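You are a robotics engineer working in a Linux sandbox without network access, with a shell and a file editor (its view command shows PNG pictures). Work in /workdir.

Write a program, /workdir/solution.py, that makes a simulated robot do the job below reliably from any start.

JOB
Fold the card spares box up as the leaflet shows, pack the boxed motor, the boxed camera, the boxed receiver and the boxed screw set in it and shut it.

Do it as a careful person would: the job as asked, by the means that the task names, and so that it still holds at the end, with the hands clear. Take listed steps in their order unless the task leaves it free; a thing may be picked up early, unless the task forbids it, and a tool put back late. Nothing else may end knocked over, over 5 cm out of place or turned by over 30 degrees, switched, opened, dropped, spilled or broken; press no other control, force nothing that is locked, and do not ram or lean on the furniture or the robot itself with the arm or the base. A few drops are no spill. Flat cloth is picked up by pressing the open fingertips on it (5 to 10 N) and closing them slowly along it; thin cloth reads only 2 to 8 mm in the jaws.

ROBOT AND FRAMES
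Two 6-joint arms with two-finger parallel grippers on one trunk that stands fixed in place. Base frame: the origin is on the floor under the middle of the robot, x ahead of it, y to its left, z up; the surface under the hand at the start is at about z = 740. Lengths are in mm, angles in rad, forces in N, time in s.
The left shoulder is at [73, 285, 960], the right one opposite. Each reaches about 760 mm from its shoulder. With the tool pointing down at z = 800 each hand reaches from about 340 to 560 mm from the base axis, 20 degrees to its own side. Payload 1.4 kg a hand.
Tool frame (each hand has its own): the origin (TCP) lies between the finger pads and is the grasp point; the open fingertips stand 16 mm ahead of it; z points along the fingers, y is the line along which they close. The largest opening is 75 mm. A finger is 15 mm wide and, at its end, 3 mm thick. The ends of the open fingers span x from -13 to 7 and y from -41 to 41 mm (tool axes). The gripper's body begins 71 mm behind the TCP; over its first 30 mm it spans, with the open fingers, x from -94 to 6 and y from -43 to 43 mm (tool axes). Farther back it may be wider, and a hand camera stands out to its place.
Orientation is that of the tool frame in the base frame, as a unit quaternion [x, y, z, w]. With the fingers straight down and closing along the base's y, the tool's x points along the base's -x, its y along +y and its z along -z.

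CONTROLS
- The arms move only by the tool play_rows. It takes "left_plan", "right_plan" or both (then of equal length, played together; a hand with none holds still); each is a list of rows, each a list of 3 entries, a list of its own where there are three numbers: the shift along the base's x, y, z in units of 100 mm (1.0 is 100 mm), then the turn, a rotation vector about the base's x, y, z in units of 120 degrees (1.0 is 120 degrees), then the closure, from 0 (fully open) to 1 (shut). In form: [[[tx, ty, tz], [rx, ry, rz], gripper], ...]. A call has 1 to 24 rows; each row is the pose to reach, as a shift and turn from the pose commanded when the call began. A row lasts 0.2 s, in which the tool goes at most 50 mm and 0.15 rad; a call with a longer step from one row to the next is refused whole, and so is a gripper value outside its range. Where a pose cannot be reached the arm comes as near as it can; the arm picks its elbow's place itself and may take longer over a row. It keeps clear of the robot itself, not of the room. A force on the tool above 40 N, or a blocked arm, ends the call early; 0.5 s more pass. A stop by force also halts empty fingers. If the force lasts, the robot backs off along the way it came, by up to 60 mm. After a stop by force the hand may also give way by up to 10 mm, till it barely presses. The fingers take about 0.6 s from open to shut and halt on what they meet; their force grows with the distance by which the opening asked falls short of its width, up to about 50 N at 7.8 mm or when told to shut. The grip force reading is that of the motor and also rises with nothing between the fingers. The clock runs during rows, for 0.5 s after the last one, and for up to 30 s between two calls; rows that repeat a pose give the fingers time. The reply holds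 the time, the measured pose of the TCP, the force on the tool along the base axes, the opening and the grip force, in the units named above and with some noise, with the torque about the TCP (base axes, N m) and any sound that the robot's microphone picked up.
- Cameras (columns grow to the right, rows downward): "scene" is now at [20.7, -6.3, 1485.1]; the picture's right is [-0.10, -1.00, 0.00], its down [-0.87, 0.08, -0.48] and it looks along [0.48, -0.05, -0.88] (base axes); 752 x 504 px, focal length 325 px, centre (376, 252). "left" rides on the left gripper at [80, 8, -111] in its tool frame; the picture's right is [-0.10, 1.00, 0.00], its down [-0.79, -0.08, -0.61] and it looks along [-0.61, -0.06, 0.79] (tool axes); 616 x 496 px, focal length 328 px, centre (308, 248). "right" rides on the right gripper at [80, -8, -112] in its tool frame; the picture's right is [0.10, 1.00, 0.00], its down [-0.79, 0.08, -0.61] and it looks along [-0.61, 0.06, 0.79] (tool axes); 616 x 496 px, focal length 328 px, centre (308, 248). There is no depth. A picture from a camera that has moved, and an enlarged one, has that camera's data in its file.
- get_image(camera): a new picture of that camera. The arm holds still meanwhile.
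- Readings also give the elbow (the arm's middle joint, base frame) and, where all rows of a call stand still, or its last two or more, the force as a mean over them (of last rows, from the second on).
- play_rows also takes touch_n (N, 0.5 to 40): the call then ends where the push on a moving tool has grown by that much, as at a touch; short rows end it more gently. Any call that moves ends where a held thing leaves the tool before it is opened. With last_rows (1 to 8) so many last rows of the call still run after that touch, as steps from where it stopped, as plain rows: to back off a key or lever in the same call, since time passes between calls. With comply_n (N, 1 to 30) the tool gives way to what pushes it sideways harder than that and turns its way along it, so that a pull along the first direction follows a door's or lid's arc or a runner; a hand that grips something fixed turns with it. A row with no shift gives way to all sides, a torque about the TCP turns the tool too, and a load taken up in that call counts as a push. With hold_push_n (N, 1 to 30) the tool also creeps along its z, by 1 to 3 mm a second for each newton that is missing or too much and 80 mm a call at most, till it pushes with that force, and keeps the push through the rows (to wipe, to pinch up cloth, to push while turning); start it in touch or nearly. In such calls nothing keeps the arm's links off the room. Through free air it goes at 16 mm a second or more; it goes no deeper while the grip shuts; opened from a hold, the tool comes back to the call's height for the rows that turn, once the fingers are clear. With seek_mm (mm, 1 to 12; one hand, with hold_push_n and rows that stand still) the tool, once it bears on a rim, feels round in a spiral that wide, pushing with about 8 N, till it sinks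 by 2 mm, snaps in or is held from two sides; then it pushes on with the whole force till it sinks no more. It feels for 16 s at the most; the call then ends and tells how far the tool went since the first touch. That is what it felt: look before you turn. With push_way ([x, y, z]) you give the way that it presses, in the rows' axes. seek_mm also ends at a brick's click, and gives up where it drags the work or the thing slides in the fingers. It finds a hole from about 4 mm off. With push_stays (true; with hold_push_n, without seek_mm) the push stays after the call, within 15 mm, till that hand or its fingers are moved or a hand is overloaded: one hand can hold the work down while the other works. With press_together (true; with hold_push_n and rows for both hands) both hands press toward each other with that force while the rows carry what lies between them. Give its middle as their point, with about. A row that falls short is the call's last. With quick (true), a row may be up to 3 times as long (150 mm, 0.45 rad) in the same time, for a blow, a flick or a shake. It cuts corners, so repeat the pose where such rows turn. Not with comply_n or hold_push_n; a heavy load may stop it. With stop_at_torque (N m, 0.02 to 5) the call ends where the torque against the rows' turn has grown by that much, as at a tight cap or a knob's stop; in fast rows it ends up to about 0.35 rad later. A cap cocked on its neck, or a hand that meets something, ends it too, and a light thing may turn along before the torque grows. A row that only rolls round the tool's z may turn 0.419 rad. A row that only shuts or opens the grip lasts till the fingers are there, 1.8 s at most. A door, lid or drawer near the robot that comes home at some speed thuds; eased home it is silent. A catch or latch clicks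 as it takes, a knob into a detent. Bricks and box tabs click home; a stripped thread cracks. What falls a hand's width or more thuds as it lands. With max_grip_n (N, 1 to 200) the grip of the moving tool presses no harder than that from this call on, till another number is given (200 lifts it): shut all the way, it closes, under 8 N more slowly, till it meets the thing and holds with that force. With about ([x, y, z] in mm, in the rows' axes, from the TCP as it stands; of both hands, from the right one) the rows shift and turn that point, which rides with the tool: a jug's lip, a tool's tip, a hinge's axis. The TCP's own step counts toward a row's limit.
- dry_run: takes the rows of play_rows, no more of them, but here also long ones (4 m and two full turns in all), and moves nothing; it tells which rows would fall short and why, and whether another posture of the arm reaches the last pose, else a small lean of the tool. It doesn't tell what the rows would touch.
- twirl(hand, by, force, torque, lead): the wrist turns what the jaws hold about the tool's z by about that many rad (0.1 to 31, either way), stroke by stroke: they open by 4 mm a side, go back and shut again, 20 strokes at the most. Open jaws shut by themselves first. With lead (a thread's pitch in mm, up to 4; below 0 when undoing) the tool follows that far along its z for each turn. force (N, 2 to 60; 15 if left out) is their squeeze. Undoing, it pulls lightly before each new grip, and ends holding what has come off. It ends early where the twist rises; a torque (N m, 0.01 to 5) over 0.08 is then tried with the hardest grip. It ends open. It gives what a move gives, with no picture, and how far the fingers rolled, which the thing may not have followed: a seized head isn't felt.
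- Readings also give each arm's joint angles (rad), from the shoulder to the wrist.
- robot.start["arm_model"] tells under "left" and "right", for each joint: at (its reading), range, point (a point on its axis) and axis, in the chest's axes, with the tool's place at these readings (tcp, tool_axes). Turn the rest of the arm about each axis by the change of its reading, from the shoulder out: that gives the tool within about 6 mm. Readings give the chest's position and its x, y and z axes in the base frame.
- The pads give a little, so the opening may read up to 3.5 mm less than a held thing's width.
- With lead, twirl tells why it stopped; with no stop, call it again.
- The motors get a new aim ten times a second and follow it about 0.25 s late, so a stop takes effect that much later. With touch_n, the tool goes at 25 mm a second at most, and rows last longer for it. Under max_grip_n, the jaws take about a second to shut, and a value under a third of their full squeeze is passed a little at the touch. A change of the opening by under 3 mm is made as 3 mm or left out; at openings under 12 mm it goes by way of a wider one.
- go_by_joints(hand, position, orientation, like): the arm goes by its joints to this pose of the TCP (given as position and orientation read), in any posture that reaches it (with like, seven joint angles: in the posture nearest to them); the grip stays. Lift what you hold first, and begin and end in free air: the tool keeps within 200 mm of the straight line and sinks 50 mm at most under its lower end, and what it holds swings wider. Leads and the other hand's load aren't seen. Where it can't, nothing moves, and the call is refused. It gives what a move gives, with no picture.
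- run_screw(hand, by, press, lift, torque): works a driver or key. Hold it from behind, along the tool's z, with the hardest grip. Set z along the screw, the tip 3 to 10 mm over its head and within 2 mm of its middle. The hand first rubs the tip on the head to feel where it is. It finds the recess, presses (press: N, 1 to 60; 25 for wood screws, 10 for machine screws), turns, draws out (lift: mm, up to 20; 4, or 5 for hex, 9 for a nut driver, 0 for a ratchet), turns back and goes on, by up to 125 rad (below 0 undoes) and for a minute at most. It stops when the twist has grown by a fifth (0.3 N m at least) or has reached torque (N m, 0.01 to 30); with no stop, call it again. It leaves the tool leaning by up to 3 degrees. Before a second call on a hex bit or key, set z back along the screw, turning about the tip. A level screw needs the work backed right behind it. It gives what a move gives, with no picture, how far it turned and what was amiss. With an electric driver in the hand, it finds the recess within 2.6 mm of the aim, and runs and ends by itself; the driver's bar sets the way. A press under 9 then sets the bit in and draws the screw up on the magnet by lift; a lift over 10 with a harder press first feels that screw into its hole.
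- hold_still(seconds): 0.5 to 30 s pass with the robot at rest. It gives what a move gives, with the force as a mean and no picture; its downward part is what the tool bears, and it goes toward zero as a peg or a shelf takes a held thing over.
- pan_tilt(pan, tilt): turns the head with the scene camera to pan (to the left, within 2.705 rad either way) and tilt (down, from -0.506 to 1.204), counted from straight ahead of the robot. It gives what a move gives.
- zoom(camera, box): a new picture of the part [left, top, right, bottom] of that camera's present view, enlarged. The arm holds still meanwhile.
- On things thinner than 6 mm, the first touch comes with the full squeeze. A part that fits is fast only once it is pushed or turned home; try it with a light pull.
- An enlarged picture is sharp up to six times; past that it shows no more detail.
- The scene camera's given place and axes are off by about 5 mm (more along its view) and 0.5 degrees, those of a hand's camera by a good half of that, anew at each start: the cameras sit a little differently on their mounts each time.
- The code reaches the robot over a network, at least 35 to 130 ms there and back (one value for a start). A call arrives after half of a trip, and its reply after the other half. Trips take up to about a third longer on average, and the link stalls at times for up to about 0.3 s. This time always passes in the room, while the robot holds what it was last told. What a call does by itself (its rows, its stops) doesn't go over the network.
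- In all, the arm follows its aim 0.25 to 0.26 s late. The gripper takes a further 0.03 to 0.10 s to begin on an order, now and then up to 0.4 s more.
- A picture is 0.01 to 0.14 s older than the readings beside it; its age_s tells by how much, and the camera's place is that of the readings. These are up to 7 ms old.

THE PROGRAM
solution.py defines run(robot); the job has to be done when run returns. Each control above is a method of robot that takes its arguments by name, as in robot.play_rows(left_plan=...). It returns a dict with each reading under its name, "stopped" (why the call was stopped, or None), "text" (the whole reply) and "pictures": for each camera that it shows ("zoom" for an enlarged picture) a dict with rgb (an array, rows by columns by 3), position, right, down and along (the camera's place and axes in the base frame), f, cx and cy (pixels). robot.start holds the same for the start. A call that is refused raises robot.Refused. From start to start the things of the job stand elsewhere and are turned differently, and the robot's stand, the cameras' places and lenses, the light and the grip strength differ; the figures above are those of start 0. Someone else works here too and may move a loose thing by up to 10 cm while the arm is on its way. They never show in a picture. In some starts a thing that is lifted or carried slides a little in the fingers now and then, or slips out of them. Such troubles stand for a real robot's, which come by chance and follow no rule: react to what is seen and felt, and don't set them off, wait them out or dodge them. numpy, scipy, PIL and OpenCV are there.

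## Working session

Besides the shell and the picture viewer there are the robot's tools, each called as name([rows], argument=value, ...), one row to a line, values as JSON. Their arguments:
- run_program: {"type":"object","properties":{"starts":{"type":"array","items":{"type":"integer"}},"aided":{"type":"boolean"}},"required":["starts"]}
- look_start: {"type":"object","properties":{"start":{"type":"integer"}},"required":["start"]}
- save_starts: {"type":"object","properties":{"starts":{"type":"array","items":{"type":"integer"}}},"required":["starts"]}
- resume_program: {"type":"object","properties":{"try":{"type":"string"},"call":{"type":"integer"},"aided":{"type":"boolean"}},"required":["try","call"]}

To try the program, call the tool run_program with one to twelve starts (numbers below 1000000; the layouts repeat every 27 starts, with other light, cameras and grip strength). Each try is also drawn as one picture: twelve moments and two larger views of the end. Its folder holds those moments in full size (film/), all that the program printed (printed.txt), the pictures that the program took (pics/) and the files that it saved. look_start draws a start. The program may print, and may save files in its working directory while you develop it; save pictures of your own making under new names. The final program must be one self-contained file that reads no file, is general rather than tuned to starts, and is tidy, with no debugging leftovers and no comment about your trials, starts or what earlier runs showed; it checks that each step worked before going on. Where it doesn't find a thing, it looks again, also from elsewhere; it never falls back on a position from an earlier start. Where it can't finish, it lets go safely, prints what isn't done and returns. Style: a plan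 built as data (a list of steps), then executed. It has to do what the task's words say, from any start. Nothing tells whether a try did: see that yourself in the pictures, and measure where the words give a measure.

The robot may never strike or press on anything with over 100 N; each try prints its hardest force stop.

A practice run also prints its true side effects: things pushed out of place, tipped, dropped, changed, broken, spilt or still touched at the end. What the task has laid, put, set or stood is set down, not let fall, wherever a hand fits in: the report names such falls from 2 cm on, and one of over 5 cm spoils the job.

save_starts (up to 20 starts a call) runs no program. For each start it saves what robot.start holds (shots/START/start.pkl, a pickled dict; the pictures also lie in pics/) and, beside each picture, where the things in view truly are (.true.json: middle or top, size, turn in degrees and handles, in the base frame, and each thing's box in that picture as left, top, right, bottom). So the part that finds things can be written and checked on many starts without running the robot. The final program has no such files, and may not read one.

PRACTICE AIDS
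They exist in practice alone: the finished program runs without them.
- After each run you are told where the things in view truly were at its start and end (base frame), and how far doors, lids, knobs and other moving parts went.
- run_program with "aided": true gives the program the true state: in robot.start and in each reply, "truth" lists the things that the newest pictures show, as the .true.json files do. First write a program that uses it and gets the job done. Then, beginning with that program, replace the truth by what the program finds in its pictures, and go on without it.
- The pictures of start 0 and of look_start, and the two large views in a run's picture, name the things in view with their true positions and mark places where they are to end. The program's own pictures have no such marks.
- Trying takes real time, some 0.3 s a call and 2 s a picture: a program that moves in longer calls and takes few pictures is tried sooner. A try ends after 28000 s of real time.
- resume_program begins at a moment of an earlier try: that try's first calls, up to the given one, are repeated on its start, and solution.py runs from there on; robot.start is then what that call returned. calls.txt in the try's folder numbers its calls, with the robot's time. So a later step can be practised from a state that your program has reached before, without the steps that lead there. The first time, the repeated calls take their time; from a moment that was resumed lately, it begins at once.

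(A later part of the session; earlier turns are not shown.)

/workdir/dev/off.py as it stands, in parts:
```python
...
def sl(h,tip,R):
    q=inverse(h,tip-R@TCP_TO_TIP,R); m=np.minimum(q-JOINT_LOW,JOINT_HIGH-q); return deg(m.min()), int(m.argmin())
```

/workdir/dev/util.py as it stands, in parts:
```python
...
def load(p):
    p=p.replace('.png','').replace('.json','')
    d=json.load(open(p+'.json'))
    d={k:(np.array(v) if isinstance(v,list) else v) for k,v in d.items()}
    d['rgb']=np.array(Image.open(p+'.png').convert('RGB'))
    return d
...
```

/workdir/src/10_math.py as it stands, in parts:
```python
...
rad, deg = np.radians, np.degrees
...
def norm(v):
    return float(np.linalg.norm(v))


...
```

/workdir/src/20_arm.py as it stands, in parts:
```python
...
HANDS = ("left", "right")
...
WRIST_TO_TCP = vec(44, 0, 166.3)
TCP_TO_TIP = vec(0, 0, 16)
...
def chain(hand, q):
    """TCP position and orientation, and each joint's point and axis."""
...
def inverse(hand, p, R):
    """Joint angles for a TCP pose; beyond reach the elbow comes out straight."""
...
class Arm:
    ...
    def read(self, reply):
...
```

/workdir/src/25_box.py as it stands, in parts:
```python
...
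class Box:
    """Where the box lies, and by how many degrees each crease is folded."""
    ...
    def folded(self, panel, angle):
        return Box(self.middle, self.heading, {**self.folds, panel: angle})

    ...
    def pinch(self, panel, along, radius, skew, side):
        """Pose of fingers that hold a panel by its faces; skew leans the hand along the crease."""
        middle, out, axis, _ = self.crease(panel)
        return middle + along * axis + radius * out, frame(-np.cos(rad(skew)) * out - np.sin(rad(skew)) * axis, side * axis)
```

```bash
cd /workdir
cat src/30_vision.py src/40_calib.py; cat dev/x.py dev/dbg.py dev/b.sh dev/go dev/o dev/off.py dev/smoke.py dev/m.py dev/e4.py
```

```text
# ---------------------------------------------------------------- seeing the flat blank

HALF_OUTLINE = [
    (303, 76.3), (265.5, 87.6), (265.5, 93.2), (259, 93.2), (245, 129.8), (169.3, 129.8), (152, 120.8),
    (139, 111), (130, 100), (128, 93.2), (122.7, 93.2), (122.7, 97.2), (73.3, 97.2), (73.3, 100.2),
    (126.2, 100.2), (126.2, 130.3), (106.5, 140.3), (73.3, 140.3), (73.3, 142.1), (-73.3, 142.1),
    (-73.3, 140.3), (-112.5, 140.3), (-132.7, 130.3), (-132.7, 100.2), (-73.3, 100.2), (-73.3, 98.3),
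    (-123, 98.3), (-123, 94.4), (-172.4, 91.4), (-172.4, 71), (-175.4, 69.5), (-175.4, 37.5), (-172.4, 36)]
OUTLINE = np.array(HALF_OUTLINE + [(u, -v) for u, v in HALF_OUTLINE[::-1]])


class Camera:
    """A picture with the pinhole that took it; the columns of R are right, down and along."""

    def __init__(self, rgb, p, R, f, centre):
        self.rgb, self.p, self.R, self.f, self.centre = rgb, p, R, f, centre

    @classmethod
    def of(cls, picture):
        axes = np.column_stack([picture["right"], picture["down"], picture["along"]])
        return cls(np.asarray(picture["rgb"]), np.array(picture["position"], float), expm(logm(axes)),
                   float(picture["f"]), vec(picture["cx"], picture["cy"]))

    def placed(self, p, R):
        return Camera(self.rgb, p, R, self.f, self.centre)

    def nudged(self, x):
        return self.placed(self.p + x[3:], expm(x[:3]) @ self.R)

    def project(self, points):
        local = (points - self.p) @ self.R
        return self.centre + self.f * local[..., :2] / np.maximum(local[..., 2:], 1.0)

    def plan_view(self, image, corner, size, scale, z):
        """The image as seen from above on the level z; rows run along x, columns along y."""
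        x, y = np.meshgrid(*(c + np.arange(0, s, scale) for c, s in zip(corner, size)), indexing="ij")
        pixels = self.project(np.stack([x, y, np.full(x.shape, z)], -1)).astype(np.float32) - 0.5
        return cv2.remap(image, pixels[..., 0], pixels[..., 1], cv2.INTER_LINEAR, borderMode=cv2.BORDER_REPLICATE)

    def blocked(self):
        """Where the picture shows the black hands, with a margin."""
        value = cv2.blur(self.rgb.max(2), (3, 3))
        dark = (value < 0.36 * np.percentile(value, 97)).astype(np.uint8)
        return cv2.dilate(cv2.morphologyEx(dark, cv2.MORPH_OPEN, np.ones((7, 7))), np.ones((9, 9)))


def sample(image, pixels, order=1, outside=0.0):
    return map_coordinates(image, [pixels[..., 1] - 0.5, pixels[..., 0] - 0.5], order=order, cval=outside)


def outline_points(middle, angle):
    """Points along the flat blank's rim, their outward normals, and which of them face a slit."""
    points, normals = [], []
    for a, b in zip(OUTLINE, np.roll(OUTLINE, -1, 0)):
        length = norm(b - a)
        along = (b - a) / length
        for t in np.linspace(1.5, length - 1.5, int(length / 3) if length > 8 else 0):
            points.append([*(a + t * along), CARD])
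            normals.append([along[1], -along[0], 0])
    points, normals = np.array(points), np.array(normals)
    slit = (np.abs(np.abs(points[:, 1]) - 99) < 2.5) & (np.abs(normals[:, 1]) > 0.99)
    return points @ rz(angle).T + vec(*middle, TABLE), normals @ rz(angle).T, slit


def image_normals(camera, points, tangents, outward):
    pixels = camera.project(points)
    t = camera.project(points + tangents) - pixels
    n = np.stack([t[:, 1], -t[:, 0]], 1) / np.maximum(np.linalg.norm(t, axis=1), 1e-9)[:, None]
    return pixels, n * np.sign(np.sum(n * (camera.project(points + outward) - pixels), 1))[:, None]


def find_edges(image, blocked, pixels, normals, reach, least):
    """Offset along each normal to the steepest fall in brightness, and whether there is one."""
    steps = np.arange(-reach, reach + 0.1, 0.5)
    spots = pixels[:, None] + normals[:, None] * steps[None, :, None]
    fall = -np.gradient(sample(image, spots), axis=1) * (1 - sample(blocked, spots, 0, 1))
    fall[:, [0, -1]] = 0
    row, best = np.arange(len(pixels)), np.clip(fall.argmax(1), 1, len(steps) - 2)
    a, b, c = fall[row, best - 1], fall[row, best], fall[row, best + 1]
    offset = steps[best] + 0.25 * np.clip((a - c) / (a - 2 * b + c - 1e-9), -2, 2)
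    return offset, (b > least) & (a > 0) & (c > 0)


def robust_step(jacobian, offsets, prior, wide, narrow):
    """Least squares that gives outliers less and less say; also the information matrix."""
    x = np.zeros(jacobian.shape[1])
    for scale in np.geomspace(wide, narrow, 8):
        weight = (1 + ((offsets - jacobian @ x) / scale) ** 2) ** -1.5
        information = jacobian.T @ (jacobian * weight[:, None]) + prior
        x = np.linalg.solve(information, jacobian.T @ (weight * offsets))
    return x, information


def log_blue(camera, blur):
    return cv2.GaussianBlur(np.log(camera.rgb[..., 2].astype(np.float32) + 15), (0, 0), blur)


def search_blank(camera):
    """Rough middle and heading of the flat blank in a picture of the scene camera."""
    scale, corner, half = 3.0, vec(-120, -560), 112
    view = camera.plan_view(log_blue(camera, 1.0), corner, (1110, 1350), scale, TABLE + CARD)
    view = np.clip(view, np.percentile(view, 99) - 0.75, None)
    best = (-np.inf, None, None)
    for angle in rad(np.arange(-60, 61, 2.5)):
        inside = np.zeros((2 * half + 1, 2 * half + 1), np.float32)
        polygon = OUTLINE @ rz(angle)[:2, :2].T / scale + half
        cv2.fillPoly(inside, [np.round(polygon[:, ::-1]).astype(np.int32)], 1)
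        template = inside - cv2.GaussianBlur(inside, (0, 0), 4)
        _, score, _, (col, row) = cv2.minMaxLoc(cv2.matchTemplate(view, template, cv2.TM_CCORR))
        if score > best[0]:
            best = (score, corner + scale * vec(row + half, col + half), angle)
    return best[1:]


def search_camera(camera, pivot, middle, angle):
    """Rough pose of a hand camera that may be turned by some degrees about the fingertips."""
    points, normals, slit = outline_points(middle, angle)
    points, normals = points[~slit][::3], normals[~slit][::3]
    image, blocked = log_blue(camera, 1.5), camera.blocked()
    random = np.random.default_rng(0)
    mean, spread = np.zeros(6), np.diag(np.r_[rad([4.5, 4.5, 3]), 8, 8, 6] ** 2)

    def candidate(x):
        return camera.placed(pivot + expm(x[:3]) @ (camera.p - pivot) + x[3:], expm(x[:3]) @ camera.R)

    for gap in (14, 10, 7, 5, 3.5):
        pairs = np.array([points - gap * normals, points + gap * normals])
        tried = random.multivariate_normal(mean, spread, 1200)
        pixels = np.array([candidate(x).project(pairs) for x in tried])
        value, seen = sample(image, pixels, 0), sample(blocked, pixels, 0, 1).max(1) == 0
        score = np.sum(seen * (np.clip(value[:, 0] - value[:, 1], 0, 0.35) - 0.1), 1)
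        elite = tried[np.argsort(-score)[:40]]
        mean, spread = elite.mean(0), 1.5 * np.cov(elite.T)
    return candidate(mean)


def fit_camera(camera, middle, angle, reaches=(14, 9, 6, 4, 3, 3)):
    """Camera pose that lays the blank's rim on its edges, its covariance and the count of hits."""
    points, normals, slit = outline_points(middle, angle)
    tangents, blocked = np.cross(Z, normals), camera.blocked()
    coarse = log_blue(camera, 2.0)
    fine = cv2.GaussianBlur(camera.rgb[..., 2].astype(np.float32), (0, 0), 0.7)
    probes = np.diag([1e-4] * 3 + [1e-2] * 3)
    for reach in reaches:
        pixels, n = image_normals(camera, points, tangents, normals)
        if reach > 6:
            offsets, found = find_edges(coarse, blocked, pixels, n, reach, 0.015)
            found &= ~slit
        else:
            offsets, found = find_edges(fine, blocked, pixels, n, reach, 4.0)
        jacobian = np.stack([np.sum((camera.nudged(d).project(points) - pixels) * n, 1) / d.sum() for d in probes], 1)
        x, information = robust_step(jacobian[found], offsets[found], np.diag([1.0] * 3 + [1e-3] * 3),
                                     reach / 2, max(reach / 15, 0.4))
        camera = camera.nudged(x)
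    hits = int(np.sum(np.abs(offsets - jacobian @ x)[found] < 0.6))
    return camera, np.linalg.inv(information), hits


# ---------------------------------------------------------------- finding the blank, calibrating the arms

# Wrist pitch, swing and roll (degrees) of the views from which a hand looks at the blank.
CALIBRATION_VIEWS = [(85, 0, 0), (75, 25, 60), (55, -15, 100), (95, -25, 45), (60, 0, 0), (95, 25, -45),
                     (55, 15, -100), (75, -25, -60), (90, 0, -90), (70, 20, 0), (90, 0, 90), (70, -20, 0)]


def rest_pose(hand):
    return vec(300, 345 * SIDE[hand], 985), ry(rad(-12)) @ DOWN, 0.0


def park(rig, hands=HANDS):
    rig.travel({hand: rest_pose(hand) for hand in hands})


def blank_corners(middle, angle, margin=25):
    grown = OUTLINE + margin * np.sign(OUTLINE)
    return np.c_[grown, np.zeros(len(grown))] @ rz(angle).T + vec(*middle, TABLE)


def find_blank(rig):
    """Middle and heading of the flat blank; levels the scene camera on it."""
    wide = rig.overview([(x, y, TABLE) for x in (120, 820) for y in (-250, 500)])
    middle, angle = search_blank(wide)
    close = rig.overview(blank_corners(middle, angle))
    fitted, _, hits = fit_camera(close, middle, angle)
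    if hits < 250:
        return None
    rig.scene = rig.scene.placed(fitted.p, fitted.R)
    return middle, angle


def viewpoint(arm, target, pitch, swing, roll):
    """A pose with these wrist angles from which the hand camera sees target, or None."""
    toward = unit((target - arm.base) * vec(1, 1, 0))
    R = rz(np.arctan2(toward[1], toward[0])) @ ry(rad(pitch)) @ rz(rad(swing)) @ rx(rad(roll)) @ TOOL_AT_ZERO
    sight = R @ arm.mount[1] @ unit([0, -0.22, 1])
    offset = R @ (arm.mount[0] - TCP_TO_TIP)
    if sight[2] > -0.35:
        return None
    tip = target - sight * (105 + offset[2]) / -sight[2] - offset
    for retreat in range(0, 200, 15):
        if slack(arm.joints(tip - retreat * toward, R)) > 0.15:
            return tip - retreat * toward, R, 0.0
    return None


def fit_arm(arm, views):
    """Adapt the arm's errors to views of (joint readings, camera pose, covariance); their misfits."""
    whiteners = []
    for q, p, _, covariance in views:
        _, _, points, axes = chain(arm.hand, q)
        play = np.c_[axes, np.cross(axes, p - points)].T * rad([0.1, 0.04, 0.05, 0.1, 0.1, 0.1])
        floor = np.diag(np.r_[rad([0.05] * 3), 0.2, 0.2, 0.2] ** 2)
        whiteners.append(np.linalg.inv(np.linalg.cholesky(covariance + play @ play.T + floor)))

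    def misfits(x):
        rows = []
        for (q, p, R, _), whitener in zip(views, whiteners):
            lens_p, lens_R = arm.lens(q, arm.ERROR_MEAN + x * arm.ERROR_SPREAD)
            rows.append(whitener @ np.r_[logm(lens_R @ R.T), lens_p - p])
        return np.array(rows)

    x = (arm.error - arm.ERROR_MEAN) / arm.ERROR_SPREAD
    x = least_squares(lambda x: np.r_[misfits(x).ravel(), x], x, loss="soft_l1", f_scale=2.0, max_nfev=15).x
    arm.error = arm.ERROR_MEAN + x * arm.ERROR_SPREAD
    return np.sqrt(np.mean(misfits(x) ** 2, 1))


def calibrate(rig, hand, middle, angle):
    """Look at the flat blank from several sides to learn where the fingertips truly are."""
    arm, views = rig.arm[hand], []
    target = vec(*middle, TABLE) + rz(angle) @ vec(10, 0, 0)
    for angles in CALIBRATION_VIEWS:
        pose = viewpoint(arm, target, *angles)
        if pose is None:
            continue
        rig.travel({hand: pose})
        camera = rig.look(hand)
        if len(views) < 2:
            camera = search_camera(camera, arm.pose()[0], middle, angle)
        camera, covariance, hits = fit_camera(camera, middle, angle)
        dbg("view", hand, angles, hits, "lag", arm.pose()[0] - pose[0], deg(arm.q - arm.goal))
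        if hits > 110 and np.sqrt(covariance.diagonal()[3:].max()) < 3:
            views.append((arm.q, camera.p, camera.R, covariance))
            misfit = fit_arm(arm, views)
            if len(views) >= 8:
                break
    park(rig, [hand])
    if len(views) < 5 or np.median(misfit) > 2.5:
        raise Failed("the %s hand's camera could not be set against the blank" % hand)
    dbg(hand, "misfit", misfit, "err", deg(arm.error[:9]), arm.error[9:12], arm.error[15:18], "band", deg(arm.band), deg(arm.bias))


SMOKE = False
class Work:
    """dev stand-in: state from truth"""
    def __init__(s, rig, st):
        s.rig = rig; s.box = Box(st['middle'], st['angle'], st.get('folds')); s.off = st.get('off'); s.hands = HANDS
        if s.off is None: s.off = st['middle'] - vec(364, 94)
    def mark(s, tag): mark(s.rig, tag, middle=s.box.middle, angle=s.box.heading, folds=s.box.folds, off=s.off)
    def loc(s, h):
        p, R = s.rig.arm[h].pose(); b = s.box; z = b.R.T @ R[:, 2]
        return '%s %s l%.0f,%.0f o%.1f g%.0f F%s' % (h[0].upper(), b.R.T @ (p - b.at(0, 0, 0)), deg(np.arctan2(-z[0], -z[2])), deg(np.arctan2(-z[1], -z[2])), s.rig.arm[h].width, s.rig.arm[h].__dict__.get('grip', 0), np.round(b.R.T @ s.rig.arm[h].force).astype(int))
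    def see(s, tag='', update=True, u=(-170, 130), h=60):
        c = s.rig.overview([s.box.at(a, v, w) for a in u for v in (-125, 125) for w in (0, h)])
        T = SPY.T
        if SMOKE: return c
        if update and T.get('card spares box', {}).get('n') == SPY.n:
            b = T['card spares box']; folds = dict(s.box.folds)
            for k, t in T.items():
                if 'now' in t and t['n'] == SPY.n: folds[k.replace('lid wing', 'wing').replace('tuck flap', 'tuck').replace('lid tuck', 'tuck')] = t['now']
            s.box = Box(vec(*b['centre'][:2]) + s.off, rad(b['yaw'] + 90), folds)
        dbg(); SPY.show(tag); _OUT[-1] += ' | ' + ' '.join(s.loc(h) for h in s.hands if s.rig.arm[h].pose()[0][2] < 960)
        return c
    def expect(s, **folds):
        s.box = Box(s.box.middle, s.box.heading, {**s.box.folds, **{k.replace('_', ' '): v for k, v in folds.items()}})
# ---- dev only
import pickle, base64, zlib, time, traceback
np.set_printoptions(suppress=True, precision=1, linewidth=200)
_OUT = []; ONLY = []
def dbg(*a):
    _OUT.append(' '.join('%.2f' % x if isinstance(x, float) else str(x) for x in a))
class Spy:
    """wraps robot: logs calls, keeps truth"""
    def __init__(s, robot, n0=0):
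        s._r = robot; s.start = robot.start; s.Refused = robot.Refused; s.n = n0; s.log = []; s.T = {}; s.cams = []; s.states = {}
        s._truth(robot.start)
    def _truth(s, r):
        t = r.get('truth') or []
        for a in (t['things'] if isinstance(t, dict) else t): s.T[a['name'].replace('card spares box ', '')] = dict(a, n=s.n)
    def __getattr__(s, name):
        f = getattr(s._r, name)
        def call(**kw):
            r = f(**kw); s.n += 1; s._truth(r)
            extra = [l for l in r['text'].split('\n') if l and not l.startswith(('t:', 'left_', 'right_', 'chest', 'head', 'left joints', 'right joints', 'stops so far'))]
            if extra and name not in ('get_image', 'zoom'): dbg('  #', s.n, ' | '.join(extra)[:260])
            s.log.append(dict({k: v for k, v in r.items() if k not in ('pictures', 'text')}, n=s.n, name=name))
            return r
        return call
    def show(s, tag=''):
        b = s.T.get('card spares box')
        if not b: return
        ab = {'inner wall': 'in', 'wall top': 'top', 'front wall': 'F', 'back wall': 'B', 'left side': 'L', 'right side': 'R', 'lid': 'lid'}
        dbg(s.n, tag, '| box', '%d,%d,%d %d %d' % (*b['centre'], b['yaw'], b['tilt']), '' if b['n'] == s.n else '(old)', ' '.join(('%s=%.1f' if ONLY else '%s=%.0f') % (ab.get(k) or ''.join(w[0] for w in k.split()), t['now']) for k, t in sorted(s.T.items()) if 'now' in t and t['n'] == s.n and abs(t['now']) > .5 and (not ONLY or any(o in k for o in ONLY))))
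def _wrap(name):
    f = getattr(Rig, name)
    def g(self, *a, **k):
        c = f(self, *a, **k)
        SPY.cams.append(dict(n=SPY.n, p=c.p, R=c.R, f=c.f, centre=c.centre, T=dict(SPY.T), kind=a[0] if name == 'look' else 'scene', q={h: self.arm[h].q for h in HANDS}, width={h: self.arm[h].width for h in HANDS}, error={h: self.arm[h].error for h in HANDS}, goal={h: self.arm[h].goal for h in HANDS}, force={h: self.arm[h].force for h in HANDS}))
        return c
    setattr(Rig, name, g)
_wrap('look'); _wrap('overview')
def mark(rig, tag, **extra):
    SPY.states[tag] = dict(n=SPY.n, arms={h: pickle.loads(pickle.dumps(rig.arm[h].__dict__)) for h in HANDS}, scene=(rig.scene.p, rig.scene.R, rig.scene.f, rig.scene.centre), extra=pickle.loads(pickle.dumps(extra)))
    dbg('MARK', tag, 'call', SPY.n)
def begin(robot):
    global SPY
    if STATE is None:
        SPY = Spy(robot); return Rig(SPY), None
    st = pickle.loads(zlib.decompress(base64.b64decode(STATE)))
    SPY = Spy(robot, st['n']); rig = Rig.__new__(Rig); rig.robot = SPY; rig.heard = []; rig.arm = {}
    for h in HANDS:
        rig.arm[h] = Arm.__new__(Arm); rig.arm[h].__dict__.update(dict(dict(strained=st['arms'][h]['goal'], push=NO_PUSH, astray=True), **st['arms'][h]))
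    rig.scene = Camera(np.zeros((504, 752, 3), np.uint8), *st['scene'])
    return rig, st['extra']
def run(robot):
    rig, st = begin(robot)
    try: experiment(rig, st)
    except Exception: dbg(traceback.format_exc()); print('EXC')
    pickle.dump(dict(log=SPY.log, cams=SPY.cams, states=SPY.states), open('log.pkl', 'wb'))
    open('out.txt', 'w').write('\n'.join(l for l in _OUT if l) + '\n')
#!/bin/bash
# b.sh EXP.py [RUN TAG]
cd /workdir
{ cat src/*.py dev/dbg.py
if [ -n "$2" ]; then python3 -c "
import pickle,zlib,base64,glob,sys
r=sorted(glob.glob('runs/$2*'))[-1]
s=pickle.load(open(r+'/log.pkl','rb'))['states']['$3']
print('STATE = %r'%base64.b64encode(zlib.compress(pickle.dumps(s))).decode()); print('resume',r[5:],s['n'],file=sys.stderr)"
else echo "STATE = None"; fi
cat $1; } > solution.py
python3 -c "import solution"
#!/bin/bash
# go EXP [RUN TAG]: build with Ex helper and smoke test
cd /workdir; cat dev/x.py $1 > /tmp/e.py; dev/b.sh /tmp/e.py $2 $3 && python3 dev/smoke.py
#!/bin/bash
cd /workdir/runs; n=${1:-$(ls | sort -n | tail -1 | cut -d_ -f1)}; for d in $n*; do echo "== $d"; cat $d/out.txt; done
"""offline helpers"""
import glob, numpy as np
np.set_printoptions(suppress=True, precision=1, linewidth=200)
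src=''.join(open(f).read() for f in sorted(glob.glob('/workdir/src/*.py')))
def dbg(*a): pass
exec(src)
def sl(h,tip,R):
    q=inverse(h,tip-R@TCP_TO_TIP,R); m=np.minimum(q-JOINT_LOW,JOINT_HIGH-q); return deg(m.min()), int(m.argmin())
"""kinematic smoke test of solution.py: exceptions, joint limits, hand-hand / plate clearances"""
import sys, os, pickle, json, numpy as np
sys.path.insert(0, '/workdir'); os.chdir('/tmp')
import solution as S
def spheres(h, q, o):
    p, R, pts, _ = S.chain(h, q); L = []
    for z in (0, 15, 30, 45, 60, 72, 85):
        for x in np.linspace(max(-94, -6 - .93 * z), 6, 2 + z // 15):
            for k in (-1, 1): L.append((x, k * min(45, o / 2 + 3 + .12 * z + .0016 * z * z), -z, 0))
    L += [(x, y, z, 0) for x in (-94, -68, -42, -16, 10) for y in (-45, -22, 0, 22, 45) for z in (-87, -110)]
    L += [(-44, 0, z, 29) for z in (-125, -150)] + [(80, 8 * S.SIDE[h], -127, 17), (20, 0, -135, 6), (50, 0, -131, 6)]
    L = np.array(L, float); W = np.c_[p + (L[:, :3] + [0, 0, 16]) @ R.T, L[:, 3]]
    return np.r_[W, [[*pts[4], 42], [*pts[3], 45]] + [[*(pts[3] + t * (pts[2] - pts[3])), 38] for t in (.25, .5, .75, 1)]]
class Fake:
    class Refused(Exception): pass
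    def __init__(s):
        s.start = pickle.load(open('/workdir/shots/1/start.pkl', 'rb')); s.n = 0; s.rows = 0; s.warn = {}
        st = pickle.loads(S.zlib.decompress(S.base64.b64decode(S.STATE))) if S.STATE else None
        s.aim = {h: st['arms'][h]['aim'] if st else S.Arm(h, s.start).aim for h in S.HANDS}; s.w = {h: 0. for h in S.HANDS}; s.n = st['n'] if st else 0
        s.q = {h: S.inverse(h, *s.aim[h]) for h in S.HANDS}; s.goals = {h: [] for h in S.HANDS}
    def reply(s):
        r = dict(stopped=None, text='', pictures={}, t=0.)
        for h in S.HANDS:
            q = s.q[h]; r.update({h + '_joint angles': np.insert(q, 2, 0), h + '_position': S.chain(h, q)[0], h + '_width': max(2, s.w[h]), h + '_force': [0, 0, 0], h + '_torque': [0, 0, 0], h + '_finger_force': 0})
        return r
    def note(s, key, value, info=''):
        f = sys._getframe(); names = []
        while f:
            if f.f_code.co_filename.endswith('solution.py') and f.f_code.co_name not in ('call', 'send', 'move', 'travel', 'run'): names.append(f.f_code.co_name)
            f = f.f_back
        key = (key, '<'.join(names[:3]))
        if key not in s.warn or value < s.warn[key][0]: s.warn[key] = (value, s.n, info)
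    def check(s, q, tag):
        B = {h: spheres(h, q[h], s.w[h]) for h in S.HANDS}; a, b = B['left'], B['right']
        d = (np.linalg.norm(a[:, None, :3] - b[None, :, :3], axis=2) - a[:, None, 3] - b[None, :, 3]).min()
        if d < 30: s.note('hands' + tag, d)
        for h in S.HANDS:
            c = B[h]; d = (np.hypot(np.maximum(c[:, 0] - 147, 0), np.maximum(c[:, 2] - 893, 0)) - c[:, 3]).min()
            if d < 20: s.note('plate ' + h + tag, d)
            d = (c[30:, 2] - c[30:, 3]).min() - 740
            if d < 10 and not tag: s.note('table ' + h, d)
    def send(s, rows):
        for i in range(len(next(iter(rows.values())))):
            for h in rows:
                q = s.q[h] = rows[h][i][0]; s.w[h] = rows[h][i][1]; m = np.minimum(q - S.JOINT_LOW, S.JOINT_HIGH - q)
                if m.min() < .06: s.note('limit %s j%d' % (h, m.argmin()), S.deg(m.min()), np.round(S.chain(h, q)[0]))
            s.check(s.q, '')
    def play_rows(s, **k):
        n = max(len(k.get(h + '_plan', [])) for h in S.HANDS); s.rows += n; start = dict(s.aim)
        for i in range(n):
            for h in S.HANDS:
                if h + '_plan' in k:
                    t, r, _ = k[h + '_plan'][i]; s.aim[h] = (start[h][0] + 100 * np.array(t), S.expm(np.array(r) * S.rad(120)) @ start[h][1])
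            s.check({h: S.inverse(h, *s.aim[h]) for h in S.HANDS}, ' aim')
        s.n += 1; return s.reply()
    def hold_still(s, **k): s.n += 1; return s.reply()
    def get_image(s, camera): s.n += 1; return dict(text='', pictures={camera: s.start['pictures'][camera]})
    def zoom(s, camera, box): s.n += 1; return dict(text='', pictures={'zoom': s.start['pictures'][camera]})
f = Fake(); send = S.Rig.send
def spy(rig, rows, **o): f.send(rows); return send(rig, rows, **o)
S.Rig.send = spy; S.SMOKE = [float(a) for a in sys.argv[1:]] or True
S.run(f)
for (k, where), (v, n, info) in f.warn.items(): print('%s %.0f call %d %s %s' % (k, v, n, where, info))
t = open('/tmp/out.txt').read()
print('\n'.join([l[:150] for l in t[t.index('Traceback'):].split('\n') if l.strip() and l.strip()[0] not in '~^'][-9:]) if 'Traceback' in t else 'smoke ok', f.n, 'calls', f.rows, 'rows')
#!/usr/bin/env python3
"""montage: m.py RUN cols width names..."""
import sys, glob
from PIL import Image, ImageDraw
run=sorted(glob.glob('/workdir/runs/%s*'%('' if sys.argv[1]=='last' else sys.argv[1])),key=lambda p:int(p.split('/')[-1].split('_')[0]))[-1]
cols=int(sys.argv[2]); w=int(sys.argv[3]); fs=[]
for n in sys.argv[4:] or ['*']:
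    if n.startswith('f'): fs+=sorted(glob.glob(run+'/film/%s*.png'%n[1:]))
    elif '-' in n and n[0].isdigit():
        a,b=map(int,n.split('-')); fs+=[f for f in sorted(glob.glob(run+'/pics/*.png')) if a<=int(f.split('/')[-1].split('_')[0])<=b]
    elif n.isdigit(): fs+=sorted(glob.glob(run+'/pics/%03d_*.png'%int(n)))
    elif n.startswith('/'): fs+=sorted(glob.glob(run+n))
    else: fs+=[f for f in sorted(glob.glob(run+'/pics/*%s*.png'%n)) if '/000_' not in f]
ims=[Image.open(f).convert('RGB') for f in fs]
h=int(w*min(i.height/i.width for i in ims))
W=Image.new('RGB',(w*cols,h*((len(ims)+cols-1)//cols)))
for k,(f,i) in enumerate(zip(fs,ims)):
    s=min(w/i.width,h/i.height); i=i.resize((int(i.width*s),int(i.height*s)),Image.LANCZOS)
    d=ImageDraw.Draw(i); t=f.split('/')[-1][:-4]; d.rectangle([0,0,6*len(t)+4,12],fill='black'); d.text((2,0),t,fill='yellow')
    W.paste(i,((k%cols)*w,(k//cols)*h))
W.save('/workdir/pics/m.png'); print(run,len(ims),W.size)
def experiment(rig, st):
    ONLY[:] = ['wall', 'left side']
    w = Work(rig, st); roll_front(w); park(rig); w.see('rolled'); w.mark('rolled')
```

```bash
cd /workdir; ls runs | tail -5; ls runs/037_start1; ls runs/037_start1/pics | tail -12; ls start0 start0/pics; cat runs/037_start1/printed.txt | tail -30
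```

```text
033_start1
034_start1
035_start1
036_start1
037_start1
calls.txt
film
film.png
log.pkl
out.txt
pics
printed.txt
solution.py
289_zoom.json
289_zoom.png
291_zoom.json
291_zoom.png
293_zoom.json
293_zoom.png
295_zoom.json
295_zoom.png
297_zoom.json
297_zoom.png
303_zoom.json
303_zoom.png
start0:
pics

start0/pics:
000_left.json
000_left.png
000_right.json
000_right.png
000_scene.json
000_scene.png
```

```bash
cd /workdir; dev/o 037; cat runs/037_start1/calls.txt | tail -30; python3 dev/m.py 037 3 500 289-303
```

```text
== 037_start1
235 150 | box 383,113,741 -101 0  F=91.8 in=9.3 L=82.3 top=39.2 | L [-72.1  16.9  63.3] l-4,5 o19.4 g0 F[-6  0  7] R [ 41.8 -48.9   1.4] l-3,-28 o74.6 g0 F[ 0 -1 21]
237 185 | box 383,113,741 -101 0  F=92.1 in=35.7 L=82.7 top=52.9 | L [-80.   16.2  46.1] l-11,6 o45.9 g0 F[-9  6 26] R [ 42.1 -49.    1.2] l-3,-28 o74.6 g0 F[ 1 -1 22]
  # 238 stopped in row 4 (left hand): the force on the tool passed its limit at 54 N (the readings are from after the stop); the commanded pose is now the measured one
239 225 | box 383,113,741 -101 0  F=91.4 in=31.0 L=83.4 top=56.7 | L [-73.2  16.1  47.2] l-16,6 o35.9 g0 F[-4  1  5] R [ 45.2 -46.6   6.2] l-3,-29 o74.6 g0 F[ 1 -1  5]
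241 250 | box 383,113,741 -101 0  F=88.2 in=76.6 L=88.6 top=83.4 | L [-70.   18.4  11.1] l-9,4 o22.8 g2 F[-1  0  4] R [ 45.2 -46.2   7.3] l-3,-29 o74.6 g0 F[ 0 -1  3]
243 260 | box 383,113,741 -102 0  F=88.5 in=81.8 L=88.6 top=83.2 | L [-70.9  20.4   9.9] l-4,3 o18.5 g21 F[-3 -2 12] R [ 45.3 -46.    7.3] l-3,-29 o74.8 g0 F[1 1 1]
  # 244 stopped in row 6 (left hand): the held thing left the tool; the commanded pose is now the measured one
245 270 | box 385,113,741 -102 0  B=0.6 F=90.5 in=104.3 L=88.5 top=74.5 | L [-72.2  23.2   3.3] l1,2 o10.4 g11 F[-1  1  3] R [ 46.2 -45.9   7.5] l-3,-29 o74.8 g0 F[0 0 1]
247 squeezed | box 395,111,741 -103 0  B=1.4 F=90.6 in=104.8 L=88.6 top=75.5 | L [-63.3  25.4   3.7] l5,1 o9.5 g39 F[-8  0 15] R [ 46.3 -45.7   7.8] l-3,-29 o74.8 g0 F[ 0 -1  0]
MARK squeezed call 247
253 rolled | box 393,114,741 -104 0  F=89.6 in=104.5 L=88.5 top=74.3 | 
MARK rolled call 253
224 496.9 s play_rows
225 497.0 s zoom
226 499.4 s play_rows
227 499.5 s zoom
228 502.3 s play_rows
229 503.3 s play_rows
230 503.4 s zoom
231 504.2 s play_rows
232 506.1 s play_rows
233 508.1 s play_rows
234 512.3 s play_rows
235 512.6 s zoom
236 514.6 s play_rows
237 514.6 s zoom
238 515.9 s play_rows
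239 516.0 s zoom
240 518.6 s play_rows
241 518.7 s zoom
242 520.3 s play_rows
243 520.4 s zoom
244 522.3 s play_rows
245 522.4 s zoom
246 524.6 s play_rows
247 524.7 s zoom
248 526.7 s play_rows
249 528.1 s play_rows
250 531.9 s play_rows
251 533.9 s play_rows
252 537.7 s play_rows
253 537.9 s zoom
/workdir/runs/037_start1 6 (1500, 670)
```

View /workdir/pics/m.png

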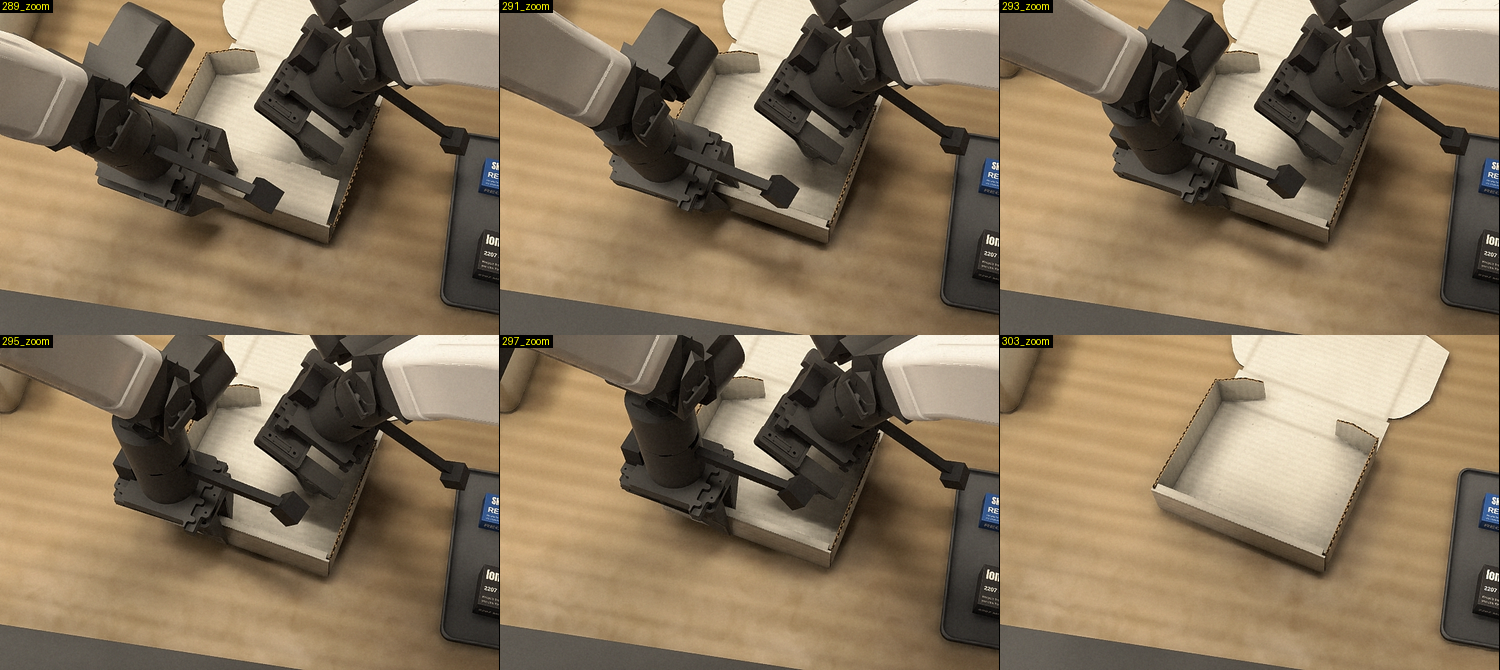

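View /workdir/runs/037_start1/film.png

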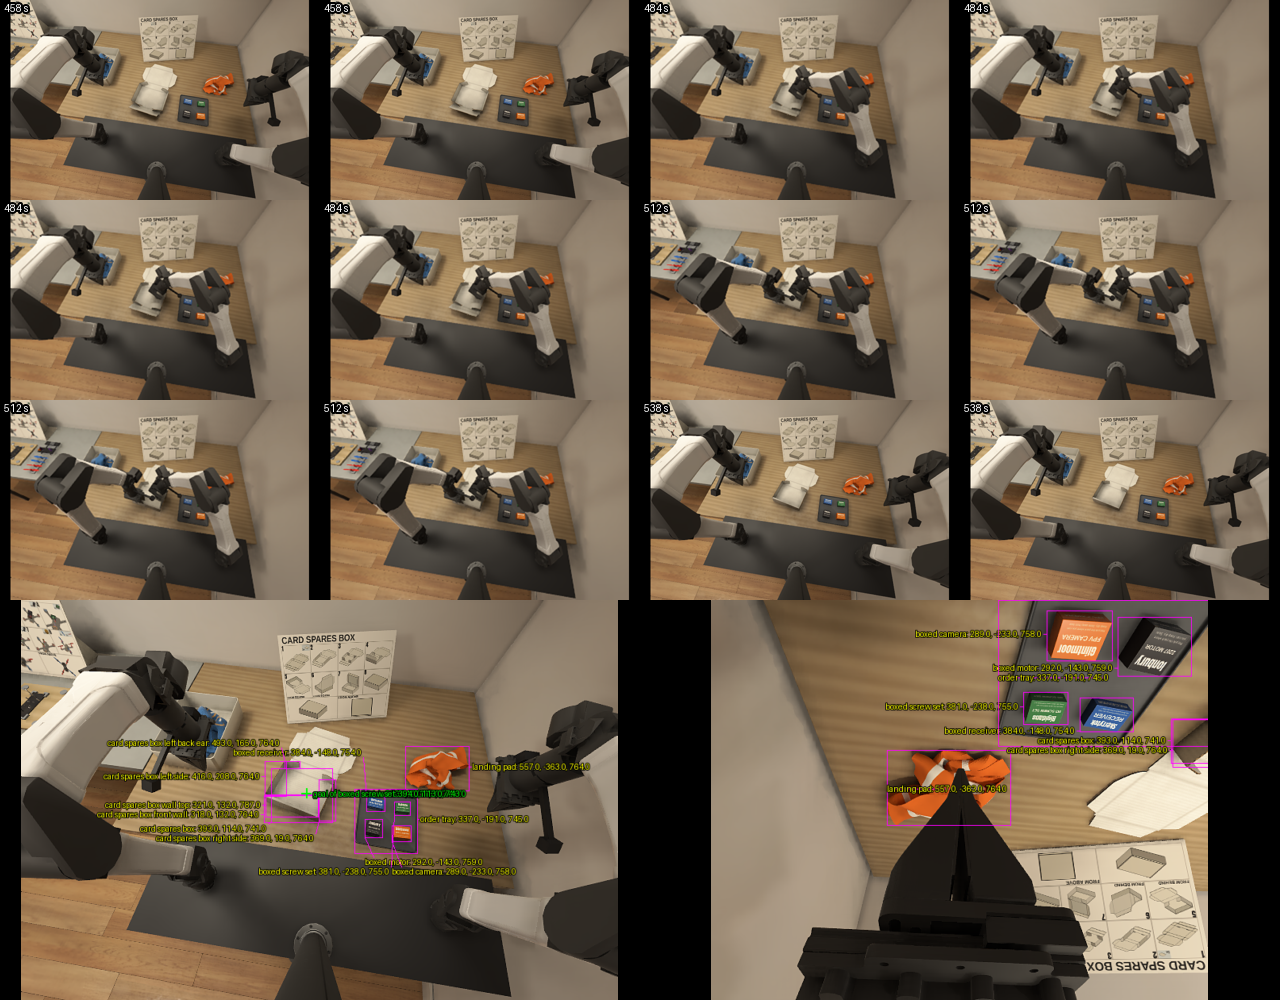

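```bash
cd /workdir
python3 - <<'E'
import pickle,json,glob
L=pickle.load(open('runs/037_start1/log.pkl','rb'))
print(sorted(L['cams'][-1]['T']))
for k,t in L['cams'][-1]['T'].items():
    if 'lid' in k or 'tuck' in k or 'back' in k: print(k,t)
print(L['log'][-2].keys())
E
cat shots/1/pics/*scene.true.json | head -c 1500
```

```text
['back wall', 'boxed camera', 'boxed motor', 'boxed receiver', 'boxed screw set', 'card spares box', 'front wall', 'inner wall', 'inside', 'landing pad', 'left back ear', 'left front ear', 'left side', 'lid', 'order tray', 'right back ear', 'right front ear', 'right side', 'wall top']
right back ear {'name': 'card spares box right back ear', 'centre': [450.0, 25.0, 765.0], 'handles': [[459.0, 42.0, 761.0]], 'moves': 'turns', 'axis': [-0.01, -0.02, 1.0], 'pivot': [440.0, 1.0, 765.0], 'now': 79.1, 'shut_open': [90.0, 0.0], 'n': 251}
back wall {'name': 'card spares box back wall', 'centre': [489.0, 89.0, 742.0], 'moves': 'turns', 'axis': [-0.25, -0.97, 0.0], 'pivot': [467.0, 95.0, 741.0], 'now': 1.7, 'shut_open': [90.0, 0.0], 'n': 251}
left back ear {'name': 'card spares box left back ear', 'centre': [493.0, 165.0, 764.0], 'handles': [[497.0, 146.0, 756.0]], 'moves': 'turns', 'axis': [-0.01, -0.03, -1.0], 'pivot': [487.0, 190.0, 765.0], 'now': 62.9, 'shut_open': [90.0, 0.0], 'n': 253}
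lid {'name': 'card spares box lid', 'centre': [572.0, 75.0, 741.0], 'moves': 'turns', 'axis': [-0.2, -0.98, 0.0], 'pivot': [502.0, 89.0, 741.0], 'now': -0.0, 'shut_open': [90.0, 0.0], 'n': 233}
dict_keys(['stopped', 't', 'left_position', 'left_orientation', 'left_force', 'left_torque', 'left_width', 'left_finger_force', 'left_joint angles', 'left_elbow', 'right_position', 'right_orientation', 'right_force', 'right_torque', 'right_width', 'right_finger_force', 'right_joint angles', 'right_elbow', "left joints allow a turn about the tool's z of", "right joints allow a turn about the tool's z of", 'chest position', 'chest axes', 'head pan, tilt', 'stops so far', 'truth', 'n', 'name'])
{"time_s": 0.0, "things": [{"name": "card spares box", "centre": [364.0, 94.0, 741.0], "size": [193.0, 153.0, 3.0], "yaw": -83.0, "tilt": 0, "foot_top_z": [740.0, 743.0], "box": [320, 229, 393, 280]}, {"name": "boxed motor", "centre": [292.0, -143.0, 759.0], "size": [44.0, 44.0, 30.0], "yaw": -96.0, "tilt": 0, "foot_top_z": [744.0, 774.0], "box": [433, 276, 455, 299]}, {"name": "card spares box inside", "top": [366.0, 94.0, 743.0], "size": [166.0, 116.0], "yaw": -83.0}, {"name": "boxed camera", "centre": [289.0, -233.0, 758.0], "size": [52.0, 38.0, 28.0], "yaw": -88.0, "tilt": 0, "foot_top_z": [744.0, 772.0], "box": [467, 284, 491, 304]}, {"name": "boxed receiver", "centre": [384.0, -148.0, 754.0], "size": [54.0, 34.0, 20.0], "yaw": -96.0, "tilt": 0, "foot_top_z": [744.0, 764.0], "box": [435, 248, 458, 266]}, {"name": "boxed screw set", "centre": [381.0, -238.0, 755.0], "size": [48.0, 34.0, 22.0], "yaw": -88.0, "tilt": 0, "foot_top_z": [744.0, 766.0], "box": [470, 254, 490, 271]}, {"name": "card spares box right front ear", "centre": [277.0, -36.0, 741.0], "handles": [[255.0, -35.0, 741.0]], "moves":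 "turns", "axis": [-0.12, 0.99, 0.0], "pivot": [306.0, -34.0, 741.0], "now": -0.0, "shut_open": [90.0, 0.0], "box": [394, 279, 409, 301]}, {"name": "card spares box front wall", "centre": [266.0, 82.0, 741.0], "moves": "turns", "axis": [-0.12, 0.99, 0.0], "pivot": [288.0, 85.0, 741.0], "now": -0.0, "shut_open": [90.0, 0.0], "box": [318, 278, 394, 297]}, {"name": "card spares box w
```

```bash
cd /workdir; python3 - <<'E'
import json,glob
for s in range(27):
    T={}
    for f in glob.glob('shots/%d/pics/*.true.json'%s):
        for t in json.load(open(f))['things']: T[t['name']]=t
    b=T['card spares box']; tr=T.get('order tray'); 
    import numpy as np
    its=[T[k]['centre'][:2] for k in T if k.startswith('boxed')]
    c=np.mean(its,0)
    print(s,'box',b['centre'][:2],b['yaw']+90,'items',c.round(),'tray',tr and (tr['centre'][:2],tr['yaw']),[ (k,T[k]['centre'][:2]) for k in T if not k.startswith(('card','boxed','order'))])
E
```

```text
0 box [415.0, 50.0] 23.0 items [ 392. -228.] tray ([392.0, -228.0], -80.0) []
1 box [364.0, 94.0] 7.0 items [ 336. -190.] tray ([337.0, -191.0], -92.0) []
2 box [474.0, 155.0] 25.0 items [ 443. -159.] tray ([443.0, -159.0], -86.0) [('landing pad', [657.0, -313.0])]
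3 box [448.0, 151.0] -4.0 items [ 372. -104.] tray ([372.0, -103.0], -89.0) []
4 box [415.0, 190.0] -8.0 items [ 371. -114.] tray ([371.0, -114.0], -90.0) []
5 box [397.0, 174.0] 10.0 items [326. -94.] tray ([326.0, -94.0], -89.0) []
6 box [437.0, 150.0] 20.0 items [ 400. -132.] tray ([400.0, -132.0], -98.0) [('landing pad', [607.0, -263.0])]
7 box [456.0, 159.0] -31.0 items [ 399. -124.] tray ([399.0, -124.0], -88.0) []
8 box [455.0, 180.0] -11.0 items [392. -92.] tray ([393.0, -92.0], -92.0) []
9 box [368.0, 89.0] 2.0 items [ 266. -186.] tray ([265.0, -185.0], -96.0) []
10 box [328.0, 172.0] -30.0 items [276. -98.] tray ([276.0, -98.0], -98.0) []
11 box [358.0, 63.0] 9.0 items [ 290. -206.] tray ([290.0, -207.0], -89.0) [('landing pad', [507.0, -363.0])]
12 box [375.0, 120.0] -22.0 items [ 315. -164.] tray ([315.0, -164.0], -77.0) []
13 box [395.0, 168.0] 11.0 items [ 348. -101.] tray ([348.0, -101.0], -87.0) []
14 box [431.0, 114.0] 5.0 items [ 364. -142.] tray ([364.0, -141.0], -89.0) [('landing pad', [607.0, -313.0])]
15 box [432.0, 197.0] -13.0 items [ 384. -130.] tray ([384.0, -130.0], -85.0) []
16 box [453.0, 171.0] 17.0 items [ 406. -116.] tray ([407.0, -116.0], -92.0) []
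17 box [386.0, 141.0] -22.0 items [ 332. -174.] tray ([331.0, -174.0], -84.0) [('landing pad', [557.0, -313.0])]
18 box [478.0, 155.0] 7.0 items [ 442. -136.] tray ([442.0, -136.0], -92.0) []
19 box [456.0, 191.0] 18.0 items [ 393. -104.] tray ([393.0, -104.0], -97.0) []
20 box [363.0, 84.0] 26.0 items [ 265. -198.] tray ([265.0, -198.0], -84.0) []
21 box [414.0, 203.0] -9.0 items [324. -89.] tray ([324.0, -89.0], -97.0) []
22 box [454.0, 147.0] -24.0 items [ 378. -130.] tray ([378.0, -129.0], -73.0) [('landing pad', [607.0, -263.0])]
23 box [451.0, 51.0] -4.0 items [ 376. -211.] tray ([376.0, -211.0], -103.0) []
24 box [415.0, 155.0] 12.0 items [ 348. -158.] tray ([348.0, -158.0], -87.0) [('landing pad', [557.0, -313.0])]
25 box [390.0, 115.0] -15.0 items [ 348. -148.] tray ([348.0, -148.0], -89.0) []
26 box [423.0, 204.0] -6.0 items [ 386. -124.] tray ([386.0, -124.0], -96.0) []
```

```bash
cd /workdir; cat > /tmp/s1.py <<'E'
exec(open('/workdir/dev/off.py').read())
def score(h,box,panel,grip,end,Bs):
    m=99
    for t in np.linspace(0,1,7):
        b=box.folded('back wall',np.interp(t,(0,.5,1),Bs)).folded(panel,end*t)
        tip,R=b.pinch(panel,*grip)
        s,j=sl(h,tip,R)
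        wr=tip-R@(WRIST_TO_TCP+TCP_TO_TIP)
        q=inverse(h,tip-R@TCP_TO_TIP,R)
        if norm(chain(h,q)[0]-(tip-R@TCP_TO_TIP))>1: s=-30
        d=np.hypot(max(wr[0]-147,0),max(wr[2]-893,0))-45
        m=min(m,s,d,(wr[2]-740-60))
    return m
for mid in [(350,40),(350,140)]:
  for hd in (-40,-15,15,45,70,95,130):
    box=Box(mid,rad(hd)); line='%s hd %d'%(mid,hd)
    for panel,end in (('left wing',150),('right wing',150),('tuck',115)):
        best=[]
        for h in HANDS:
            for sk in (-75,-60,-45,-25,0,25,45,60,75):
                for side in (1,-1):
                    for Bs in ((50,50,50),(50,85,85),(50,85,50),(50,30,30)):
                        best.append((score(h,box,panel,(0,22,sk,side),end,Bs),h[0],sk,side,Bs[1:]))
        best.sort(reverse=True); line+=' | %s %.0f %s %d %d %s'%(panel[0],*best[0])
    print(line)
E
time python3 /tmp/s1.py
```

```text
(350, 40) hd -40 | l -30 r 75 1 (30, 30) | r -13 r -75 1 (85, 50) | t 34 r 45 1 (30, 30)
(350, 40) hd -15 | l -30 r 75 1 (85, 50) | r -25 r -45 1 (85, 85) | t 19 r 75 1 (30, 30)
(350, 40) hd 15 | l -13 l 45 -1 (85, 85) | r -30 r 25 1 (50, 50) | t 12 l -75 -1 (30, 30)
(350, 40) hd 45 | l -5 l 75 -1 (85, 50) | r -30 r 25 1 (50, 50) | t 32 l -45 -1 (30, 30)
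(350, 40) hd 70 | l 7 l 75 -1 (30, 30) | r -30 r 25 1 (85, 50) | t 33 l -25 -1 (30, 30)
(350, 40) hd 95 | l 7 l 75 -1 (30, 30) | r -1 l -75 -1 (85, 85) | t 32 l -25 -1 (30, 30)
(350, 40) hd 130 | l 18 l 75 1 (50, 50) | r 21 l -60 -1 (50, 50) | t 18 r -45 -1 (85, 50)
(350, 140) hd -40 | l -30 r 75 1 (85, 50) | r -28 r -75 1 (85, 85) | t 39 r 45 1 (30, 30)
(350, 140) hd -15 | l -30 r 75 1 (85, 85) | r -30 r 0 1 (85, 85) | t 28 r 75 1 (30, 30)
(350, 140) hd 15 | l -26 l 25 -1 (85, 85) | r -30 r 25 1 (50, 50) | t 8 l -75 1 (30, 30)
(350, 140) hd 45 | l 1 l 75 -1 (85, 85) | r -30 r 25 1 (85, 85) | t 16 l -60 -1 (30, 30)
(350, 140) hd 70 | l 10 l 75 -1 (85, 50) | r -30 r 25 1 (85, 85) | t 18 l -25 -1 (85, 50)
(350, 140) hd 95 | l 21 l 75 -1 (30, 30) | r -9 l -75 -1 (85, 85) | t 30 l -25 -1 (30, 30)
(350, 140) hd 130 | l 8 l 60 1 (85, 85) | r 16 l -75 -1 (85, 85) | t 14 l -25 -1 (30, 30)
real	0m24.294s
user	0m24.051s
sys	0m0.119s
```

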